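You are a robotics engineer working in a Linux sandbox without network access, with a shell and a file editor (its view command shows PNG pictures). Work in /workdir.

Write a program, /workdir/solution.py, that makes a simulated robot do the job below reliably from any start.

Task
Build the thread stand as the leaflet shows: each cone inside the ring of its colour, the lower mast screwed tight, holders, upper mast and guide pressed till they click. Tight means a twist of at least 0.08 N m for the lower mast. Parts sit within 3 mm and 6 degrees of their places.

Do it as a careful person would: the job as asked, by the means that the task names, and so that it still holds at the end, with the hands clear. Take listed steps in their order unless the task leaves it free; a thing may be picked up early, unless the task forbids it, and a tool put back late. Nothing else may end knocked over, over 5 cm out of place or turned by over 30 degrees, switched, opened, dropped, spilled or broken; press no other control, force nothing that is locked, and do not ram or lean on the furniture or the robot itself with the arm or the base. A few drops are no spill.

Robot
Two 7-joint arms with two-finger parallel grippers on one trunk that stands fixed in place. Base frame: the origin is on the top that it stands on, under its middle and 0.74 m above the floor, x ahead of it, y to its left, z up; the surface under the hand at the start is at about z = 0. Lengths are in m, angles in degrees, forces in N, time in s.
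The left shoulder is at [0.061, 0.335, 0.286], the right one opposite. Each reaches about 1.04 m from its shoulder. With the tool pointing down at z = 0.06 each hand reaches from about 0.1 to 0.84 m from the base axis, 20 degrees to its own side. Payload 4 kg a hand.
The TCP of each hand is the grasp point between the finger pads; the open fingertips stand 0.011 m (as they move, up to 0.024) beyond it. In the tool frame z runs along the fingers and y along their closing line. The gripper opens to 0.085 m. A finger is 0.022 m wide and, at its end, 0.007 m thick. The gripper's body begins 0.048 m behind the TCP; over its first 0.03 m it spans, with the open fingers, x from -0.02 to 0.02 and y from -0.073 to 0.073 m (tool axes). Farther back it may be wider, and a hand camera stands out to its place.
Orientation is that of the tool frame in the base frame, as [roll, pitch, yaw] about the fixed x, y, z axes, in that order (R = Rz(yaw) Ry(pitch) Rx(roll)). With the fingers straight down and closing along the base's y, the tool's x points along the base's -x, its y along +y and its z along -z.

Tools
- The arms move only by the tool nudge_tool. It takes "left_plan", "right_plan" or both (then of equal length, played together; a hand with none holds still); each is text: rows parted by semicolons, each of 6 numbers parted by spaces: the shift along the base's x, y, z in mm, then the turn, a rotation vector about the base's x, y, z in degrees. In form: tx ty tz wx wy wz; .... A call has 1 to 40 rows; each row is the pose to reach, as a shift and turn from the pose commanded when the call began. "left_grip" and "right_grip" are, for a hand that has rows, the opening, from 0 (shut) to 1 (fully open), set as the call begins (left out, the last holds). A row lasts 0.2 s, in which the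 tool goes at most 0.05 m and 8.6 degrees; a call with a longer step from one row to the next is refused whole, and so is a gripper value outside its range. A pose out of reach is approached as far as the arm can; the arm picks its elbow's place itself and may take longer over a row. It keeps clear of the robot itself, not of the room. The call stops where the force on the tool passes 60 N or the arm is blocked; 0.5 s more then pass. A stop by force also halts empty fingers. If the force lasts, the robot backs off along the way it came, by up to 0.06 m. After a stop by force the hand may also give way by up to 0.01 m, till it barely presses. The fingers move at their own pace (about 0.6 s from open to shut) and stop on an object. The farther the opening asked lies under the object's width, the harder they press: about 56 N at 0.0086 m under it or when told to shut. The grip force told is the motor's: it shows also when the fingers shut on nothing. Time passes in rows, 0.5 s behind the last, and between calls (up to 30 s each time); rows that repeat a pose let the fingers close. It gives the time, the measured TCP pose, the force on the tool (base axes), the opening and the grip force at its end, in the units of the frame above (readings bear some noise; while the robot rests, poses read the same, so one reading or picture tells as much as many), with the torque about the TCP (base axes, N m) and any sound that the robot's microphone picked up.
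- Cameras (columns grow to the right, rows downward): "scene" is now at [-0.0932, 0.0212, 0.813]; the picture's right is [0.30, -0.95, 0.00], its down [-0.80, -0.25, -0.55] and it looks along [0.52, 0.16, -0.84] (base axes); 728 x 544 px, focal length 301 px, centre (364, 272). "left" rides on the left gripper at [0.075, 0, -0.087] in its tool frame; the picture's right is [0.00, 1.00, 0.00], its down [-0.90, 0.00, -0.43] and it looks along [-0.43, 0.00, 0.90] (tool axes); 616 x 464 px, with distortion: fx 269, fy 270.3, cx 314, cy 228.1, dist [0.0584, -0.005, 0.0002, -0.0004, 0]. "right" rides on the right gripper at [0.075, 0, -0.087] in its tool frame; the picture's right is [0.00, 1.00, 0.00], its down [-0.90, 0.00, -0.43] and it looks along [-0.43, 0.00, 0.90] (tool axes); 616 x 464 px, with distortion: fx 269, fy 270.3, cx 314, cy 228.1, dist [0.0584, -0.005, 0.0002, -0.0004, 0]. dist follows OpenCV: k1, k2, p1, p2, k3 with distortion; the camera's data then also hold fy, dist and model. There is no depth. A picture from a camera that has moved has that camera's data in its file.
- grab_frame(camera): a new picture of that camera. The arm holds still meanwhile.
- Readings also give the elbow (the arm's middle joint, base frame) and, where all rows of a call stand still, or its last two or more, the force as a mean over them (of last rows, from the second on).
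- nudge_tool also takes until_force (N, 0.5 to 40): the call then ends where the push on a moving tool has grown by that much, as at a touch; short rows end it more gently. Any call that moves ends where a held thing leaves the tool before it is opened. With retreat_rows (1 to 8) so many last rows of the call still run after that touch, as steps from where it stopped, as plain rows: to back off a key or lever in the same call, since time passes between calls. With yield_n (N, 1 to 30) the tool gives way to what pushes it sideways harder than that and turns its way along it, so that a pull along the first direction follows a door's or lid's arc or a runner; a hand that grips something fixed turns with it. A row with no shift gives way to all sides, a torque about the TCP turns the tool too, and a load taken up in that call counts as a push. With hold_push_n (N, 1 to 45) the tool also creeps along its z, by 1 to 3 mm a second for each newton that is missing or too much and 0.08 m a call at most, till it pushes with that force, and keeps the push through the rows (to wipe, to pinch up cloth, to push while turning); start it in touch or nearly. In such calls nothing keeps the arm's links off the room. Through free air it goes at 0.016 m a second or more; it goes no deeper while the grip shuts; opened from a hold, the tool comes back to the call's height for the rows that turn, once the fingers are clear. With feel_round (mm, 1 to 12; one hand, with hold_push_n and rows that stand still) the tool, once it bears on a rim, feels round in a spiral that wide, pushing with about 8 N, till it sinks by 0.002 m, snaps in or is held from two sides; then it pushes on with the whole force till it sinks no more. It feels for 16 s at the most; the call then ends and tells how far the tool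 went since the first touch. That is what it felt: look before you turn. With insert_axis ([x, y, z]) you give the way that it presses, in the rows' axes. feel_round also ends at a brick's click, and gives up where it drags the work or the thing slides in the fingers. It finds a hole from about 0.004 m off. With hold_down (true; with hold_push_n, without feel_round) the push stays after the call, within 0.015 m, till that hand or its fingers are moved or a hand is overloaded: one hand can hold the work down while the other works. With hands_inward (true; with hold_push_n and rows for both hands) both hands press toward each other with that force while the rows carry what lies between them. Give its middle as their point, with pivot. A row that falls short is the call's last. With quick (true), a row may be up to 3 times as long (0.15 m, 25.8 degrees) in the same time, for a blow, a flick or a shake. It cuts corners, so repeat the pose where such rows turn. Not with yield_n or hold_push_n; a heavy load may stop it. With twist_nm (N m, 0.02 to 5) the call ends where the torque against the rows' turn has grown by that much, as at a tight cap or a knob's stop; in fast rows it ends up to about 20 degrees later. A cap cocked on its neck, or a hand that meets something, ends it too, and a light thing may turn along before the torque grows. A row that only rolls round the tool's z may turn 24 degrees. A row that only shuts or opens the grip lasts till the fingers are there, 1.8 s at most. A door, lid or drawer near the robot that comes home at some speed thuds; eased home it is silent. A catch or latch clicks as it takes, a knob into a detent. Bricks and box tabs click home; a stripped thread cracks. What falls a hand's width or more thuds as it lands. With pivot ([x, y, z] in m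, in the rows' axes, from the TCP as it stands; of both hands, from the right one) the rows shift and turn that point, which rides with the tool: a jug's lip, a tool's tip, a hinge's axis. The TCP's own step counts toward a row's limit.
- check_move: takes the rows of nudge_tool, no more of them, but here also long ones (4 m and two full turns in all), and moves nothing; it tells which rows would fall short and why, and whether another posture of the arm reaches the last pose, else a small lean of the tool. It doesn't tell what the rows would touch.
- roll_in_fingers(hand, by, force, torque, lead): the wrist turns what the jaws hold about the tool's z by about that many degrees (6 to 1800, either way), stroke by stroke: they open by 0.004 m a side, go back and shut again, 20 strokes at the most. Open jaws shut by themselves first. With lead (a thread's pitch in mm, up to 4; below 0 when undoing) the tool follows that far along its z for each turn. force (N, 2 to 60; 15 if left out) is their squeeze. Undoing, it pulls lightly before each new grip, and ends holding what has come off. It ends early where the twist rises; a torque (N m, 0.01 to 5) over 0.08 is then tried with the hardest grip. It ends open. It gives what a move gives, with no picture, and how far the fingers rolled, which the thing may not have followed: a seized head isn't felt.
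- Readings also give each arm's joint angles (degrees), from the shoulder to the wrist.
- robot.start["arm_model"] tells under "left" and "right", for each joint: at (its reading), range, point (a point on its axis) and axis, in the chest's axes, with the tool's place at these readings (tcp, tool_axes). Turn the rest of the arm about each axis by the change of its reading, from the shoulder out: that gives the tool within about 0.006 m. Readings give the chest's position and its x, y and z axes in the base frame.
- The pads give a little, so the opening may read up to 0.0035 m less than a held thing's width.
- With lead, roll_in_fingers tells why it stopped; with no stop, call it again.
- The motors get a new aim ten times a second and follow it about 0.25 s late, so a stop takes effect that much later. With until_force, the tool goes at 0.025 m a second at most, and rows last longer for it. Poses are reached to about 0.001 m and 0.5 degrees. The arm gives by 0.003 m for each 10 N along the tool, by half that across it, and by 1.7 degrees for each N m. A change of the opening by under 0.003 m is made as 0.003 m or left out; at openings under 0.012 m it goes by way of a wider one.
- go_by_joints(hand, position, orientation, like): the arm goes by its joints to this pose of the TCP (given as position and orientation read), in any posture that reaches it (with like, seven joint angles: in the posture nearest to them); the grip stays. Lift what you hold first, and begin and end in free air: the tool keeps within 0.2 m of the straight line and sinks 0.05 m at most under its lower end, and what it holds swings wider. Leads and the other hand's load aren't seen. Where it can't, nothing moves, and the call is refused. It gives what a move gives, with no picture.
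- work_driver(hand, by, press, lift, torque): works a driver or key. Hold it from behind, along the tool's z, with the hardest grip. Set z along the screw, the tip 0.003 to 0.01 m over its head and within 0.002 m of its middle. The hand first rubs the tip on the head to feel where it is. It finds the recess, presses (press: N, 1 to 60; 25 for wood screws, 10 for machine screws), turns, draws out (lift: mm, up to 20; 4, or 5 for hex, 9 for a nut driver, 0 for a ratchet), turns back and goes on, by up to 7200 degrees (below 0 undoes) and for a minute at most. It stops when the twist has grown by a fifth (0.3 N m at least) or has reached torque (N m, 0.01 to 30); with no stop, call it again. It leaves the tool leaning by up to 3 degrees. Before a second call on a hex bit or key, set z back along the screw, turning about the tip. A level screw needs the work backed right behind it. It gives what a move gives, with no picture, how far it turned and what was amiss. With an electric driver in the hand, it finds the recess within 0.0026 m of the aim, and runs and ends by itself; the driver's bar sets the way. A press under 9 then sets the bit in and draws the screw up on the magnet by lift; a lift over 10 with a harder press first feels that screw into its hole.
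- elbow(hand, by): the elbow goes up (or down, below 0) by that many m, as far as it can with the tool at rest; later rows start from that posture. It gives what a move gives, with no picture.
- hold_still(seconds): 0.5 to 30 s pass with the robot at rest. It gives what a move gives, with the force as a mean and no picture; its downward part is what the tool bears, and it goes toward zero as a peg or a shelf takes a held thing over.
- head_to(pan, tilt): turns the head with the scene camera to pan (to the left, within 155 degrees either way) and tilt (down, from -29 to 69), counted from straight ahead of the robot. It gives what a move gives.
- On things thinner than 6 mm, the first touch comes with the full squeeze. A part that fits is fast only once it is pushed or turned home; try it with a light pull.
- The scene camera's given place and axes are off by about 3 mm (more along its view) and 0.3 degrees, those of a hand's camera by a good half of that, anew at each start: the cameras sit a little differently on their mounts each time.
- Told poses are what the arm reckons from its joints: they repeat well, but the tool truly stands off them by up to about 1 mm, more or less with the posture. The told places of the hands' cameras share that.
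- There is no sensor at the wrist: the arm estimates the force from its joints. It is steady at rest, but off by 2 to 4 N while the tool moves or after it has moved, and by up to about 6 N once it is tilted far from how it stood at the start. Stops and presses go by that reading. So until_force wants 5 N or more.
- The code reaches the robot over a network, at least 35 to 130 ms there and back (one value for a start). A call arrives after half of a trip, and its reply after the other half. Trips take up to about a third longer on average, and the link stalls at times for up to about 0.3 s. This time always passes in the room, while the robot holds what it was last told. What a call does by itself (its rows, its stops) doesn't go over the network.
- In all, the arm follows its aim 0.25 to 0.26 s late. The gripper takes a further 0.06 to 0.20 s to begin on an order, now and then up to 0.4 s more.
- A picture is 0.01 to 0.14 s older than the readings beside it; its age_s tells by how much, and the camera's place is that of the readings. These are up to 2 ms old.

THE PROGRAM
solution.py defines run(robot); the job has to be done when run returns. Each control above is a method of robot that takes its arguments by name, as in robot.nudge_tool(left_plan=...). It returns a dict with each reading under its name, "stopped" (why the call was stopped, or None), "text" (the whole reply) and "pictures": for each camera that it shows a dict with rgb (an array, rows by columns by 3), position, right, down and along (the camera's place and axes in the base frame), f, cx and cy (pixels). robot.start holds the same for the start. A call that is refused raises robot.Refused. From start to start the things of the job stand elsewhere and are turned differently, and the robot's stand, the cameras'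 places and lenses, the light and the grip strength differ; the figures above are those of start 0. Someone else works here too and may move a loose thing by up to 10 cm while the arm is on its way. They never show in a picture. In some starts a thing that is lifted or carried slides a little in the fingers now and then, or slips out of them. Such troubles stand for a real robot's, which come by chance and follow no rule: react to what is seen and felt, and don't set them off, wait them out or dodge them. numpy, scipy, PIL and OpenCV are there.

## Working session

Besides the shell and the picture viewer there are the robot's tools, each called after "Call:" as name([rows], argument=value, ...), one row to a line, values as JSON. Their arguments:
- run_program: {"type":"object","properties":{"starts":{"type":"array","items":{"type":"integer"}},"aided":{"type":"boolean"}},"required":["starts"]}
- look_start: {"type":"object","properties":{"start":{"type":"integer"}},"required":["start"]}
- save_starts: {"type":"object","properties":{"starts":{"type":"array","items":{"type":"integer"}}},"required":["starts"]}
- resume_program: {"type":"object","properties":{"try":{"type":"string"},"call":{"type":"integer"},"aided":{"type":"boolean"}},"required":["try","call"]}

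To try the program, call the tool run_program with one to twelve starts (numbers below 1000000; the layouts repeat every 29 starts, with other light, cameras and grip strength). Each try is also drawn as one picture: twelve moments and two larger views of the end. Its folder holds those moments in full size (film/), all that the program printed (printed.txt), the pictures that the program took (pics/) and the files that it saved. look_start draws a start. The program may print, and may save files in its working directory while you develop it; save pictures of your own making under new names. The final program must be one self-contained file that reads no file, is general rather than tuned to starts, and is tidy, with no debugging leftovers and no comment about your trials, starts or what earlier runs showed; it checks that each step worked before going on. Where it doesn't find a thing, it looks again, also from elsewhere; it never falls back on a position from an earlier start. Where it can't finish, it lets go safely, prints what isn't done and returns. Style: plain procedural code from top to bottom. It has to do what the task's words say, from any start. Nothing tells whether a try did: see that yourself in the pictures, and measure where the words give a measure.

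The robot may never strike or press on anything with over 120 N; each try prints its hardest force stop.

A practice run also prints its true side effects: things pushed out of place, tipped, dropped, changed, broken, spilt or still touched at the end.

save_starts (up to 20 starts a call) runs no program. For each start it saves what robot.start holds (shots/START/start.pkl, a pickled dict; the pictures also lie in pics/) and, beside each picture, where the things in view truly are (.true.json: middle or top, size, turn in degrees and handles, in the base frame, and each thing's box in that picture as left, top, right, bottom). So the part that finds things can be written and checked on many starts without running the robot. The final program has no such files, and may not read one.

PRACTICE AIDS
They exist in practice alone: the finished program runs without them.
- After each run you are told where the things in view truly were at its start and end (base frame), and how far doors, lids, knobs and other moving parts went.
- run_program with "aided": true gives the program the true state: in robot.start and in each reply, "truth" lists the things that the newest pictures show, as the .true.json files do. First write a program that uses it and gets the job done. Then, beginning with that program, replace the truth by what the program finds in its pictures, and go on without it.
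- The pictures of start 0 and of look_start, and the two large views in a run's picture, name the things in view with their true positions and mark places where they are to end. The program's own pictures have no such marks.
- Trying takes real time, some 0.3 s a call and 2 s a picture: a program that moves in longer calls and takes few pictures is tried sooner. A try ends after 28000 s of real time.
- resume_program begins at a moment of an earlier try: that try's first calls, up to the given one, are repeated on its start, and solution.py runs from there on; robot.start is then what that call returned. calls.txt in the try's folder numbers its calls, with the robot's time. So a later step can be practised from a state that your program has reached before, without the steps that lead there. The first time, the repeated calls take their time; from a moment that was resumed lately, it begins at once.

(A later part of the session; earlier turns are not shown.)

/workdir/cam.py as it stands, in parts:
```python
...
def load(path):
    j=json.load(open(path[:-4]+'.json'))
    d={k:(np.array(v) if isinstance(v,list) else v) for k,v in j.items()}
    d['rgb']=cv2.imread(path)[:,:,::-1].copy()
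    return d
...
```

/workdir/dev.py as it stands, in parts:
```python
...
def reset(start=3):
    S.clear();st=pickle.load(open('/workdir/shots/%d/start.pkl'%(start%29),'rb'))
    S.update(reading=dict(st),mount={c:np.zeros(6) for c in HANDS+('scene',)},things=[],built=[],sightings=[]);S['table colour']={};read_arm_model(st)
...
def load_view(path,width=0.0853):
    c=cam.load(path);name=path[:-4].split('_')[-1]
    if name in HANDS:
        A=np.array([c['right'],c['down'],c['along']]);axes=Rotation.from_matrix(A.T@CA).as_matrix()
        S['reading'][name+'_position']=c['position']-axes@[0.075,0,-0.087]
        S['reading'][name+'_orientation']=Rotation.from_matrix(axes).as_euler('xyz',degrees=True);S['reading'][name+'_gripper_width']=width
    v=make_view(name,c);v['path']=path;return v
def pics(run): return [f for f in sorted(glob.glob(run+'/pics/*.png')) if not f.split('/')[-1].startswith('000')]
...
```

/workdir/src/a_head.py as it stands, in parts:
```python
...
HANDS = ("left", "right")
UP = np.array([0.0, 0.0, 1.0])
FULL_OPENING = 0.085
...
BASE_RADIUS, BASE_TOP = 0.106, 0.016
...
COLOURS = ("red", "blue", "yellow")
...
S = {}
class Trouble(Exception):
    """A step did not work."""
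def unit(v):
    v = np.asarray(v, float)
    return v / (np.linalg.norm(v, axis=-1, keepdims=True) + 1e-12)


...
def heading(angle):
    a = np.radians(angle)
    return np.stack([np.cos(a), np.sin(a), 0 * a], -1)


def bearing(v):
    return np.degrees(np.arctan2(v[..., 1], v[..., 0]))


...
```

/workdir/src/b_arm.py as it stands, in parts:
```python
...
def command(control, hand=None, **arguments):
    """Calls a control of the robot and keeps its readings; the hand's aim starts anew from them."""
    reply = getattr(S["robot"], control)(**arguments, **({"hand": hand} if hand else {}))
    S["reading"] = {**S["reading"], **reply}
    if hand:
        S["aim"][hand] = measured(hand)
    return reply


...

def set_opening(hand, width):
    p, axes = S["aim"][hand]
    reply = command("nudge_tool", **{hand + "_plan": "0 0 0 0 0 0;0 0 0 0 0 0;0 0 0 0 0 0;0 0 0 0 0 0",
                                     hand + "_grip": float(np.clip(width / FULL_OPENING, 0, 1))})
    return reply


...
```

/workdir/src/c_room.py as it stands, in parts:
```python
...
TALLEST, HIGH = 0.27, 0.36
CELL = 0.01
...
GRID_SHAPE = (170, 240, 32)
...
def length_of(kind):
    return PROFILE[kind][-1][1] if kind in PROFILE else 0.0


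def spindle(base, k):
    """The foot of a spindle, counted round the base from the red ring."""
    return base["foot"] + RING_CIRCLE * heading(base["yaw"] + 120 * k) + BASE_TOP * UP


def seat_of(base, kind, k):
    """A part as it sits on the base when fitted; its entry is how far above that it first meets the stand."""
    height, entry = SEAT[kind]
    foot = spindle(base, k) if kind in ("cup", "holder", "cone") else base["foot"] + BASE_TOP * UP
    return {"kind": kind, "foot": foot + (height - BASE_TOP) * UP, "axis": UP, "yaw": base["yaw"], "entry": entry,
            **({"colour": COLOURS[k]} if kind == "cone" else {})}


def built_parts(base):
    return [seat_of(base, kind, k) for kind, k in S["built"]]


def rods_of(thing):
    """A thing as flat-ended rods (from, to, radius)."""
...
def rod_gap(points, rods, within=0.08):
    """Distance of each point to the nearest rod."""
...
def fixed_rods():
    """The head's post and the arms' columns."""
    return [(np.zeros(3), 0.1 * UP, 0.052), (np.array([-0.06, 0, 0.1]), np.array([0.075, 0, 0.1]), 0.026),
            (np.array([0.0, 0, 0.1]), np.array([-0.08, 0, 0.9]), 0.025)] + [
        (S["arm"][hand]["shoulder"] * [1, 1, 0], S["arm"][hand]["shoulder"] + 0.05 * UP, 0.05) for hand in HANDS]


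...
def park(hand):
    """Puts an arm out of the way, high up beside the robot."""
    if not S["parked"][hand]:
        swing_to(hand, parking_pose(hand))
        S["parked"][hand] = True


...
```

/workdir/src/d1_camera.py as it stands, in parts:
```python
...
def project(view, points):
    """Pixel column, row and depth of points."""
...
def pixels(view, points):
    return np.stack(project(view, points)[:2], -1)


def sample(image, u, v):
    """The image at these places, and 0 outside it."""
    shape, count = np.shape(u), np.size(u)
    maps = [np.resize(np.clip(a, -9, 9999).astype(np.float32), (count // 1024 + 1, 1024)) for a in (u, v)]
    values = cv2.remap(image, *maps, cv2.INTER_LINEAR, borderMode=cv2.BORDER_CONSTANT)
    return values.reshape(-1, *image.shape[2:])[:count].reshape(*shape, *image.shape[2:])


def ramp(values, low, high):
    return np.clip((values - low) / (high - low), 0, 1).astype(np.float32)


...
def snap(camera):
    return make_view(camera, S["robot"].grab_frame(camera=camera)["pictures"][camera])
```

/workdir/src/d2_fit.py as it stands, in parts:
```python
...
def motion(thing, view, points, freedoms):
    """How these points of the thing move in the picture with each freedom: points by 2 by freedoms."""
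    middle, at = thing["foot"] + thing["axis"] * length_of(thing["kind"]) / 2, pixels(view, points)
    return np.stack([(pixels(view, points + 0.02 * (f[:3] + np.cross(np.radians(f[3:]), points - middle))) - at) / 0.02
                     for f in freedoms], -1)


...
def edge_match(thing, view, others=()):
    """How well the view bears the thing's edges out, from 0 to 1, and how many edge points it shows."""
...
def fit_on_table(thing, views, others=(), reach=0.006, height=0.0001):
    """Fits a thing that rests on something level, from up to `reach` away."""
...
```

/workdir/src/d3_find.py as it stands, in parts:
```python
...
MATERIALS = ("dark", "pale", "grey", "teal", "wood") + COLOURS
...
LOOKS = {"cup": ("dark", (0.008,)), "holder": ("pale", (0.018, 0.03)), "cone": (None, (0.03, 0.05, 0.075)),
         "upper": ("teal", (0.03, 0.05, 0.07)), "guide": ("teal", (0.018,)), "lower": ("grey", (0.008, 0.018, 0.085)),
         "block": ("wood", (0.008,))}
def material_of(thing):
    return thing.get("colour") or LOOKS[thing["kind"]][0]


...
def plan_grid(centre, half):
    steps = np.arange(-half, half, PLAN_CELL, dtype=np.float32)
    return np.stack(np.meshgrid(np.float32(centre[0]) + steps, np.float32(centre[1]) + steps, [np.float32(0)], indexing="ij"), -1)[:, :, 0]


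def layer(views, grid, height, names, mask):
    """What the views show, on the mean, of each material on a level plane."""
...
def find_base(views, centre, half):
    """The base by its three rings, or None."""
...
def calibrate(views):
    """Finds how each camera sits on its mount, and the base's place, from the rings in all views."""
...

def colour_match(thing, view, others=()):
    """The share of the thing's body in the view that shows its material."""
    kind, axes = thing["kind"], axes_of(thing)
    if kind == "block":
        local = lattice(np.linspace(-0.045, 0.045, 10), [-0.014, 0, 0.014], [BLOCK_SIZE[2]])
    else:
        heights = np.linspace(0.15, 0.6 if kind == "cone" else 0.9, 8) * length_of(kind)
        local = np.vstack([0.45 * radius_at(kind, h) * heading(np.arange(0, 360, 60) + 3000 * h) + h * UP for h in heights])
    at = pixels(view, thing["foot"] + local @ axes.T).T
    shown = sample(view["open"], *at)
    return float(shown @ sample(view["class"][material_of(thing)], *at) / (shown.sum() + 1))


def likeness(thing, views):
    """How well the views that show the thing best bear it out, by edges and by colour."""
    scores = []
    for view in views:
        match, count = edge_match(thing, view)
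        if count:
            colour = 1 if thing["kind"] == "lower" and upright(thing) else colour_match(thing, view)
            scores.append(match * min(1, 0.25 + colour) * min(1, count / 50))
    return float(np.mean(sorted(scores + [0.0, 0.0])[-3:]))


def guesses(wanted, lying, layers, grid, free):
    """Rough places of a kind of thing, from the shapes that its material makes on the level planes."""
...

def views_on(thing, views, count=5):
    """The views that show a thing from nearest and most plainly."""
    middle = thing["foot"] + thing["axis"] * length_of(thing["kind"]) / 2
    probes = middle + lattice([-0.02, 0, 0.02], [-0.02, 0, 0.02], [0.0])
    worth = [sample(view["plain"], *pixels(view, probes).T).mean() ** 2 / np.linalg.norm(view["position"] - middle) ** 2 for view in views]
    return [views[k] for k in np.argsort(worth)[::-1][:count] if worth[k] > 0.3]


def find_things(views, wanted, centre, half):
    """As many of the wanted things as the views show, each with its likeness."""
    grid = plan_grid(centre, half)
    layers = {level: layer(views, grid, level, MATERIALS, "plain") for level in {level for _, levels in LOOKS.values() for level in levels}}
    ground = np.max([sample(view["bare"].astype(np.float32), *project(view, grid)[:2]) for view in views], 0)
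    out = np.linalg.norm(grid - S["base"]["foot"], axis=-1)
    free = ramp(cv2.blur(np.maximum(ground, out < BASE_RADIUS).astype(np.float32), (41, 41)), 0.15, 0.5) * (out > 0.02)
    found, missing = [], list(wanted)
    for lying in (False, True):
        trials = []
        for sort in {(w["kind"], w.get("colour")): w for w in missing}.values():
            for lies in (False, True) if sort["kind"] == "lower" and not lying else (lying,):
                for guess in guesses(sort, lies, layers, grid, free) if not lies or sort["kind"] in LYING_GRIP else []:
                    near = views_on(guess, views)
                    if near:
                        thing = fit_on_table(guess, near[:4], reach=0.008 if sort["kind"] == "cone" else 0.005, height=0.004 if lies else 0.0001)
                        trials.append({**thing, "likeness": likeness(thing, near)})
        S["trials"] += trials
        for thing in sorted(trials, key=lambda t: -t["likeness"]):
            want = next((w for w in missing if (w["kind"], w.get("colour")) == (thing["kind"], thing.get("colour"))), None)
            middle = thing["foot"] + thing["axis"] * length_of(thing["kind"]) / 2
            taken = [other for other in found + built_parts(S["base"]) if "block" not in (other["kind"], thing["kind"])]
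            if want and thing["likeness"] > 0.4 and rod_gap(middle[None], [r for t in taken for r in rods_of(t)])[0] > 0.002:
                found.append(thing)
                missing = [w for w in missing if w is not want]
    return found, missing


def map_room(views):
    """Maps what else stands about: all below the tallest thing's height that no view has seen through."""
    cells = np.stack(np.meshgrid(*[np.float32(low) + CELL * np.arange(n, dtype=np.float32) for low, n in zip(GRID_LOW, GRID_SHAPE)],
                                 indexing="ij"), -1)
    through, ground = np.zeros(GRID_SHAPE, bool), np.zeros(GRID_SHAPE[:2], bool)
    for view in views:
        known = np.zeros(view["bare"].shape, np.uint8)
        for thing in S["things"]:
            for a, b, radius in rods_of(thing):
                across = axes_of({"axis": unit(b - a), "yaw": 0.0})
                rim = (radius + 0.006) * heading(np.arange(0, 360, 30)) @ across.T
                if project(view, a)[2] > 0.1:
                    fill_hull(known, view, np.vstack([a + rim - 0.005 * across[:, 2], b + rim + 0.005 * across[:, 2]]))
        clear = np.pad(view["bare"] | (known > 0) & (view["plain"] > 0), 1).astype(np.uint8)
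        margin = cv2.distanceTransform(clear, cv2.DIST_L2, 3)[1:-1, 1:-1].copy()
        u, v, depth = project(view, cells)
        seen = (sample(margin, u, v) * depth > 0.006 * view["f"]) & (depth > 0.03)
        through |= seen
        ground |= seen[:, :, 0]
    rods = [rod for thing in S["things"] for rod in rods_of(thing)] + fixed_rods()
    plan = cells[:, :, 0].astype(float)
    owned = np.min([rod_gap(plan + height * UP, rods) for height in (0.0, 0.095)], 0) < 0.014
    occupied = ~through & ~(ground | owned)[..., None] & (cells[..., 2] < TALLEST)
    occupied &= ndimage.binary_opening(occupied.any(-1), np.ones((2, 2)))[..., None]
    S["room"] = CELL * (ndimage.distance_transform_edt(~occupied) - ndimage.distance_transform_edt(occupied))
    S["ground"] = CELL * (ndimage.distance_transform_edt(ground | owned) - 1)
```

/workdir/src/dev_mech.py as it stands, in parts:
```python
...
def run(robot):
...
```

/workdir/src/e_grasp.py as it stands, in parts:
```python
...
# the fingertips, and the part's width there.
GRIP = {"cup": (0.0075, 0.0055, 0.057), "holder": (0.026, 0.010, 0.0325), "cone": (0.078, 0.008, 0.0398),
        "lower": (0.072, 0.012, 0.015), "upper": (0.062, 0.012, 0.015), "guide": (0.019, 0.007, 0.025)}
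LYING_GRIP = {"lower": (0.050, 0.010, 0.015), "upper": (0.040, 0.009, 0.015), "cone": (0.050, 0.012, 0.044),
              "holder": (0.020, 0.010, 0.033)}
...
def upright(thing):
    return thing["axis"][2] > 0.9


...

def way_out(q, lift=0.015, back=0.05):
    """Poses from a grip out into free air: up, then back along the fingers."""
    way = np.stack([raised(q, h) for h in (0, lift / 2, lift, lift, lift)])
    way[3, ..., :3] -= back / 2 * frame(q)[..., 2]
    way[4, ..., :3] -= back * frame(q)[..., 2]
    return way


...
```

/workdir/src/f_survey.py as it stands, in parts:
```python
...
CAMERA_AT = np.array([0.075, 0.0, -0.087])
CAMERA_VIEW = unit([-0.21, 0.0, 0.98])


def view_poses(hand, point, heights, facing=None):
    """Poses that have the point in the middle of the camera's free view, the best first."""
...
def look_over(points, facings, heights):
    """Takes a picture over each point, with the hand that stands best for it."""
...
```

View /workdir/tmp/m.png

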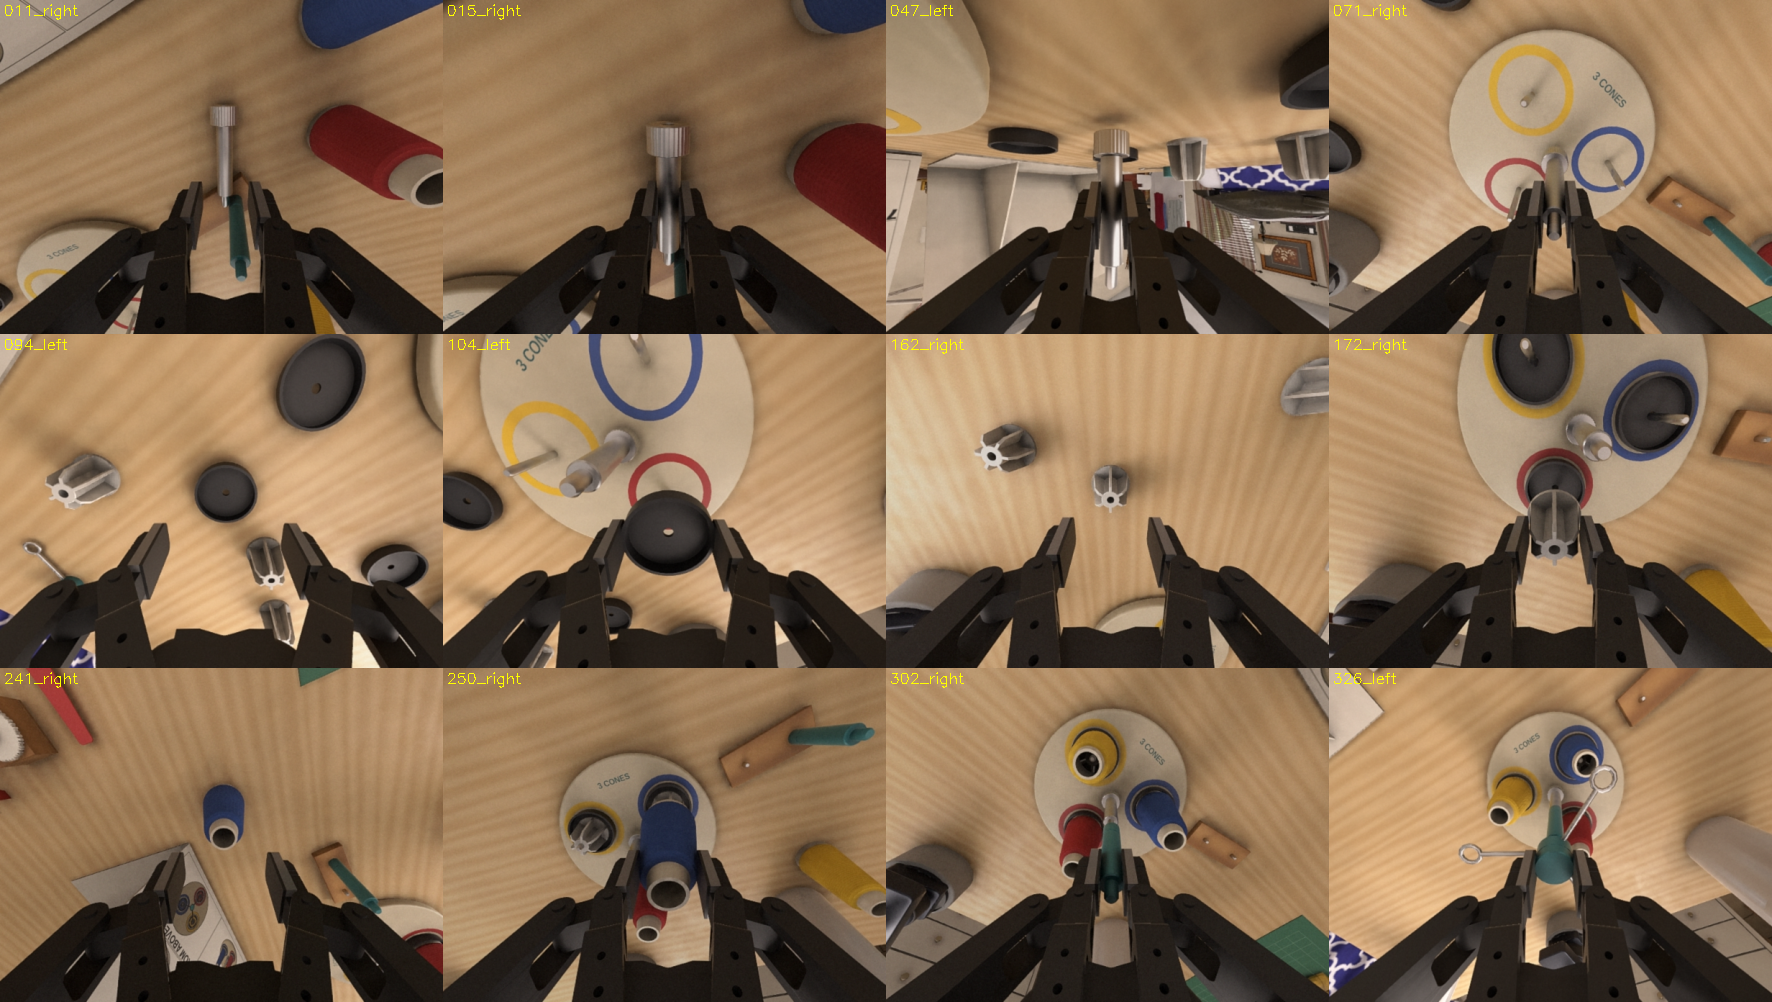

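```bash
cd /workdir && python3 - <<'EOF'
import re
def sub(path, old, new, n=1):
    s=open(path).read(); assert s.count(old)>=1,(path,old); open(path,'w').write(s.replace(old,new) if n==0 else s.replace(old,new,n))
# arm
sub('src/b_arm.py','''    S["reading"] = {**S["reading"], **reply}
''','''    S["reading"] = {**S["reading"], **reply}
    S["sounds"] += str(reply.get("heard") or "")
''')
sub('src/b_arm.py','''def set_opening(hand, width):
    p, axes = S["aim"][hand]
    reply = command("nudge_tool", **{hand + "_plan": "0 0 0 0 0 0;0 0 0 0 0 0;0 0 0 0 0 0;0 0 0 0 0 0",
                                     hand + "_grip": float(np.clip(width / FULL_OPENING, 0, 1))})
    return reply
''','''def stay(hand, **options):
    """A call of nudge_tool whose rows stand still."""
    return command("nudge_tool", **{hand + "_plan": ";".join(["0 0 0 0 0 0"] * 4)}, **options)


def set_opening(hand, width):
    stay(hand, **{hand + "_grip": float(np.clip(width / FULL_OPENING, 0, 1))})
''')
# room
sub('src/c_room.py','''def spindle(base, k):''','''def middle_of(thing):
    return thing["foot"] + thing["axis"] * length_of(thing["kind"]) / 2


def spindle(base, k):''')
sub('src/c_room.py','''"yaw": base["yaw"], "entry": entry,
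''','''"yaw": base["yaw"], "entry": entry, "place": k,
''')
sub('src/d2_fit.py','middle, at = thing["foot"] + thing["axis"] * length_of(thing["kind"]) / 2, pixels(view, points)','middle, at = middle_of(thing), pixels(view, points)')
# find
sub('src/d3_find.py','''def colour_match(thing, view, others=()):
    """The share of the thing's body in the view that shows its material."""''','''def body_share(thing, view, image):
    """The mean of an image over what the view shows of the thing's body."""''')
sub('src/d3_find.py','''    return float(shown @ sample(view["class"][material_of(thing)], *at) / (shown.sum() + 1))


def likeness(thing, views):''','''    return float(shown @ sample(image.astype(np.float32), *at) / (shown.sum() + 1))


def likeness(thing, views, count=3):''')
sub('src/d3_find.py','''        match, count = edge_match(thing, view)
        if count:
            colour = 1 if thing["kind"] == "lower" and upright(thing) else colour_match(thing, view)
            scores.append(match * min(1, 0.25 + colour) * min(1, count / 50))
    return float(np.mean(sorted(scores + [0.0, 0.0])[-3:]))''','''        match, points = edge_match(thing, view)
        mirrors = thing["kind"] == "lower" and upright(thing)
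        colour = 1 if mirrors else body_share(thing, view, view["class"][material_of(thing)])
        scores.append(match * min(1, 0.25 + colour) * min(1, points / 50))
    return sum(sorted(scores)[-count:]) / count''')
sub('src/d3_find.py','''def views_on(thing, views, count=5):
    """The views that show a thing from nearest and most plainly."""
    middle = thing["foot"] + thing["axis"] * length_of(thing["kind"]) / 2
    probes''','''def views_on(thing, views):
    """The views that show a thing from nearest and most plainly: the close ones alone, if there are two."""
    middle = middle_of(thing)
    probes''')
sub('src/d3_find.py','''    return [views[k] for k in np.argsort(worth)[::-1][:count] if worth[k] > 0.3]
''','''    least = 9 if sum(w > 9 for w in worth) >= 2 else 0.3
    return [views[k] for k in np.argsort(worth)[::-1][:5] if worth[k] > least], 2 if least == 9 else 3
''')
s=open('src/d3_find.py').read()
a=s.index('def find_things(');b=s.index('def map_room(')
s=s[:a]+'''def same_sort(a, b):
    return (a["kind"], a.get("colour")) == (b["kind"], b.get("colour"))


def overlaps(thing, others):
    rods = [rod for other in others if "block" not in (other["kind"], thing["kind"]) for rod in rods_of(other)]
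    return rod_gap(middle_of(thing)[None], rods)[0] < 0.002


def find_things(views, wanted, centre, half):
    """As many of the wanted things as the views show, and the likeliest places of the others."""
    grid = plan_grid(centre, half)
    layers = {level: layer(views, grid, level, MATERIALS, "plain") for level in {level for _, levels in LOOKS.values() for level in levels}}
    ground = np.max([sample(view["bare"].astype(np.float32), *project(view, grid)[:2]) for view in views], 0)
    out = np.linalg.norm(grid - S["base"]["foot"], axis=-1)
    free = ramp(cv2.blur(np.maximum(ground, out < BASE_RADIUS).astype(np.float32), (41, 41)), 0.15, 0.5) * (out > 0.02)
    found, missing, trials, built = [], list(wanted), [], built_parts(S["base"])
    for lying in (False, True):
        for sort in {(w["kind"], w.get("colour")): w for w in missing}.values():
            for lies in (False, True) if sort["kind"] == "lower" and not lying else (lying,):
                for guess in guesses(sort, lies, layers, grid, free) if not lies or sort["kind"] in LYING_GRIP else []:
                    near, count = views_on(guess, views)
                    if near:
                        thing = fit_on_table(guess, near[:4], reach=0.008 if sort["kind"] == "cone" else 0.005, height=0.004 if lies else 0.0001)
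                        trials.append({**thing, "likeness": likeness(thing, near, count)})
        trials.sort(key=lambda thing: -thing["likeness"])
        for thing in trials:
            want = next((w for w in missing if same_sort(w, thing)), None)
            if want and thing["likeness"] > 0.4 and not overlaps(thing, found + built):
                found.append(thing)
                missing = [w for w in missing if w is not want]
    doubts = []
    for thing in trials:
        sought = any(same_sort(w, thing) and w["kind"] != "block" for w in missing)
        if sought and len(doubts) < len(missing) + 1 and thing["likeness"] > 0.08 and not overlaps(thing, found + built + doubts):
            doubts.append(thing)
    return found, doubts


'''+s[b:]
s=s.replace('''def map_room(views):''','''def map_room(views, anew):''')
s=s.replace('''    through, ground = np.zeros(GRID_SHAPE, bool), np.zeros(GRID_SHAPE[:2], bool)
''','''    if anew:
        S["seen"] = np.zeros(GRID_SHAPE, bool)
''')
a=s.index('        seen = (sample(margin')
s=s[:a]+'''        S["seen"] |= (sample(margin, u, v) * depth > 0.006 * view["f"]) & (depth > 0.03)
    rods = [rod for thing in S["things"] for rod in rods_of(thing)] + fixed_rods()
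    S["seen"][:, :, 0] |= np.min([rod_gap(cells[:, :, 0] + height * UP, rods) for height in (0.0, 0.095)], 0) < 0.014
    occupied = ~S["seen"] & ~S["seen"][:, :, :1] & (cells[..., 2] < TALLEST)
    occupied &= ndimage.binary_opening(occupied.any(-1), np.ones((2, 2)))[..., None]
    S["room"] = CELL * (ndimage.distance_transform_edt(~occupied) - ndimage.distance_transform_edt(occupied))
    S["ground"] = CELL * (ndimage.distance_transform_edt(S["seen"][:, :, 0]) - 1)
'''
open('src/d3_find.py','w').write(s)
sub('src/e_grasp.py','def way_out(q, lift=0.015, back=0.05):','def way_out(q, lift=0.02, back=0.045):')
sub('src/e_grasp.py','"cone": (0.078, 0.008, 0.0398)','"cone": (0.078, 0.008, 0.039)')
open('src/f_survey.py','a').write('''

def look_round(centre, radius, count, heights=HIGH_VIEWS):
    angles = bearing(centre) + (np.arange(count) + 0.5) * 360 / count
    return look_over([centre + radius * heading(angle) for angle in angles], angles, heights)


def look_closely(things):
    """Takes two close pictures of each thing, from either side of it."""
    sides = [(middle_of(thing), bearing(middle_of(thing) if upright(thing) else thing["axis"]) + turn)
             for thing in things for turn in (90, -90)]
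    return look_over([point + 0.055 * heading(side) for point, side in sides], [side for _, side in sides], CLOSE_VIEWS)


def look_for_base():
    """Finds the base with the head's camera, turning the head if need be; returns the pictures."""
    pan, tilt = S["robot"].start["head pan, tilt"]
    views = []
    for turn in (0, 35, -35):
        if abs(S["reading"]["head pan, tilt"][0] - pan - turn) > 2:
            command("head_to", pan=pan + turn, tilt=tilt)
        views.append(snap("scene"))
        base = find_base(views, WORK_CENTRE, 0.6)
        if base:
            break
    else:
        views += look_round(WORK_CENTRE, 0.25, 6)
        base = find_base(views, WORK_CENTRE, 0.6)
    if not base:
        raise Trouble("the base is not to be seen")
    S["base"] = base
    return views


def survey(wanted):
    """Finds the base and the wanted loose things, and maps what else stands about."""
    for hand in HANDS:
        park(hand)
    views = look_for_base()
    centre = S["base"]["foot"]
    views += look_over([centre], [bearing(centre)], HIGH_VIEWS) + look_round(centre, 0.33, 6)
    S["base"] = find_base(views, centre, 0.15) or S["base"]
    calibrate(views)
    inspected, rings = [], [(0.18, 5), (0.52, 10)]
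    for _ in range(7):
        found, doubts = find_things(views, wanted, centre, 0.6)
        S["things"] = [S["base"]] + built_parts(S["base"]) + found
        map_room(views, anew=True)
        unsure = [thing for thing in found + doubts if (thing["likeness"] < 0.5 or not upright(thing))
                  and all(np.linalg.norm(middle_of(thing) - point) > 0.04 for point in inspected)]
        if unsure:
            inspected += [middle_of(thing) for thing in unsure]
            views += look_closely(unsure)
        elif rings and sum(thing["kind"] != "block" for thing in found) < len(wanted) - 1:
            views += look_round(centre, *rings.pop(0))
        else:
            break


def locate(thing, views, reach=0.006, others=()):
    """Fits a known thing anew to fresh pictures; False if they don't bear it out."""
    others = [other for other in S["things"] if other is not thing and other["kind"] != "block"] + list(others)
    fitted = fit_on_table(thing, views, others, reach, 0.0001 if upright(thing) else 0.002)
    match, points = edge_match(fitted, views[-1], others)
    if match < 0.33 or points < 25:
        return False
    thing.update(fitted)
    return True


def locate_stand(view, others=()):
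    """Fits the base anew to a picture and moves the parts on it along; False if it isn't seen."""
    base = S["base"]
    hiding = built_parts(base) + list(others)
    fitted = fit_on_table(base, [view], hiding, 0.004)
    if edge_match(fitted, view, hiding)[0] < 0.45:
        fitted = find_base([view], base["foot"], 0.15)
    if fitted:
        base.update(fitted)
        for part in S["things"]:
            if "entry" in part:
                part.update(seat_of(base, part["kind"], part["place"]))
    return bool(fitted)


def check_unmoved(views, skip=()):
    """Raises Trouble if a picture shows bare table where a thing should be."""
    for thing in S["things"]:
        if thing["kind"] in ("base", "block", "lower") or "entry" in thing or any(thing is other for other in skip):
            continue
        if any(body_share(thing, view, view["bare"]) > 0.55 for view in views):
            raise Trouble("the %s is no longer where it was" % thing["kind"])
''')
sub('src/f_survey.py','CAMERA_VIEW = unit([-0.21, 0.0, 0.98])\n','''CAMERA_VIEW = unit([-0.21, 0.0, 0.98])
HIGH_VIEWS, CLOSE_VIEWS = (0.33, 0.37), (0.14, 0.18, 0.23, 0.28, 0.33)
WORK_CENTRE = np.array([0.35, 0.0, 0.0])
''')
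EOF
python3 - <<'EOF'
import pickle
st=pickle.load(open('/workdir/shots/3/start.pkl','rb'));print([k for k in st])
EOF
cat > t_find.py <<'EOF'
exec(open('dev.py').read())
WANT=[{'kind':k} for k in ['block','lower','upper','guide']+['cup']*3+['holder']*3]+[{'kind':'cone','colour':c} for c in COLOURS]
NAMES={'cup':'cone cup','holder':'cone holder','lower':'lower mast','upper':'upper mast','guide':'thread guide','cone':'thread cone','base':'stand base','block':'peg block'}
def err(t,tr):
    c=[x for x in tr if (t.get('colour','')+' '+NAMES[t['kind']]).strip() in x['name']]
    m=t['foot']+t['axis']*length_of(t['kind'])/2
    if t['kind']=='guide': c=[{**x,'centre':np.array(x['centre'])-0.015*heading(x['yaw']-90)} for x in c]
    n=2 if t['kind'] in('base','block') else 3
    return 1000*min([np.linalg.norm((m-x['centre'])[:n]) for x in c]+[9])
def go(run,show=False):
    start=int(run.split('start')[-1]);reset(start)
    log=json.load(open(run+'/truth.json'));tr={}
    tr=[x for l in log[1:] for x in l if 'size' in x]
    t0=time.time();views=[load_view(p) for p in pics(run)]
    b=find_base(views[:1],(0.35,0),0.6)
    b=S['base']=find_base(views,b['foot'] if b else (0.35,0),0.15 if b else 0.6)
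    calibrate(views)
    found,doubts=find_things(views,WANT,b['foot'],0.6)
    S['things']=[b]+found;map_room(views,True)
    share={}
    for t in found:
        sh=[body_share(t,v,v['bare']) for v in views]
        if max(sh)>0.3 and t['kind'] not in('block',): share[t['kind']]=(round(sh[0],2),round(max(sh[1:]),2))
    print(run[5:],len(found),'%.0fs'%(time.time()-t0),'low',[(t['kind'],round(t['likeness'],2),round(err(t,tr))) for t in found if t['likeness']<0.5 or err(t,tr)>4],'doubts',[(t['kind'],round(t['likeness'],2),round(err(t,tr))) for t in doubts],'bare',share)
    pickle.dump({k:S[k] for k in ('things','room','ground','mount','seen')},open('tmp/world_%d.pkl'%start,'wb'))
    return views
if __name__=='__main__':
    for r in sys.argv[1:]: go(r)
EOF
export OMP_NUM_THREADS=1; (python3 t_find.py runs/009_start0 runs/010_start24 runs/010_start8 runs/011_start{1,2,4,6,7} > tmp/a.txt 2>&1 &  python3 t_find.py runs/011_start{11,16,18,20,21,22,27} > tmp/b.txt 2>&1; wait); cat tmp/a.txt tmp/b.txt
```

```text
['stopped', 'text', 'time_s', 'left_position', 'left_orientation', 'left_force', 'left_wrist_torque', 'left_gripper_width', 'left_finger_force', 'left_joint angles', 'left_elbow', 'right_position', 'right_orientation', 'right_force', 'right_wrist_torque', 'right_gripper_width', 'right_finger_force', 'right_joint angles', 'right_elbow', 'chest position', 'chest axes', 'head pan, tilt', 'pictures', 'arm_model']
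009_start0 13 10s low [] doubts [] bare {}
010_start24 13 10s low [('holder', 0.46, 1), ('guide', 0.44, 1), ('upper', 0.43, 2)] doubts [] bare {}
010_start8 12 10s low [('cone', 0.45, 5)] doubts [('upper', 0.3, 13), ('upper', 0.13, 733)] bare {'lower': (0.41, 0.06)}
011_start1 13 10s low [] doubts [] bare {}
011_start2 13 9s low [('lower', 0.48, 1)] doubts [] bare {}
011_start4 13 9s low [('lower', 0.43, 3)] doubts [] bare {'lower': (0.01, 0.32)}
011_start6 13 10s low [] doubts [] bare {}
011_start7 13 9s low [] doubts [] bare {}
011_start11 13 10s low [] doubts [] bare {}
011_start16 12 11s low [] doubts [('holder', 0.2, 561), ('holder', 0.13, 584)] bare {}
011_start18 12 10s low [] doubts [('cone', 0.33, 10), ('cone', 0.27, 40)] bare {}
011_start20 13 11s low [('lower', 0.46, 6)] doubts [] bare {'lower': (0.42, 0.46)}
011_start21 13 9s low [('cone', 0.43, 8)] doubts [] bare {'lower': (0.2, 0.5)}
011_start22 13 10s low [('cone', 0.5, 0)] doubts [] bare {}
011_start27 13 9s low [('lower', 0.44, 7)] doubts [] bare {'lower': (0.31, 0.29)}
```

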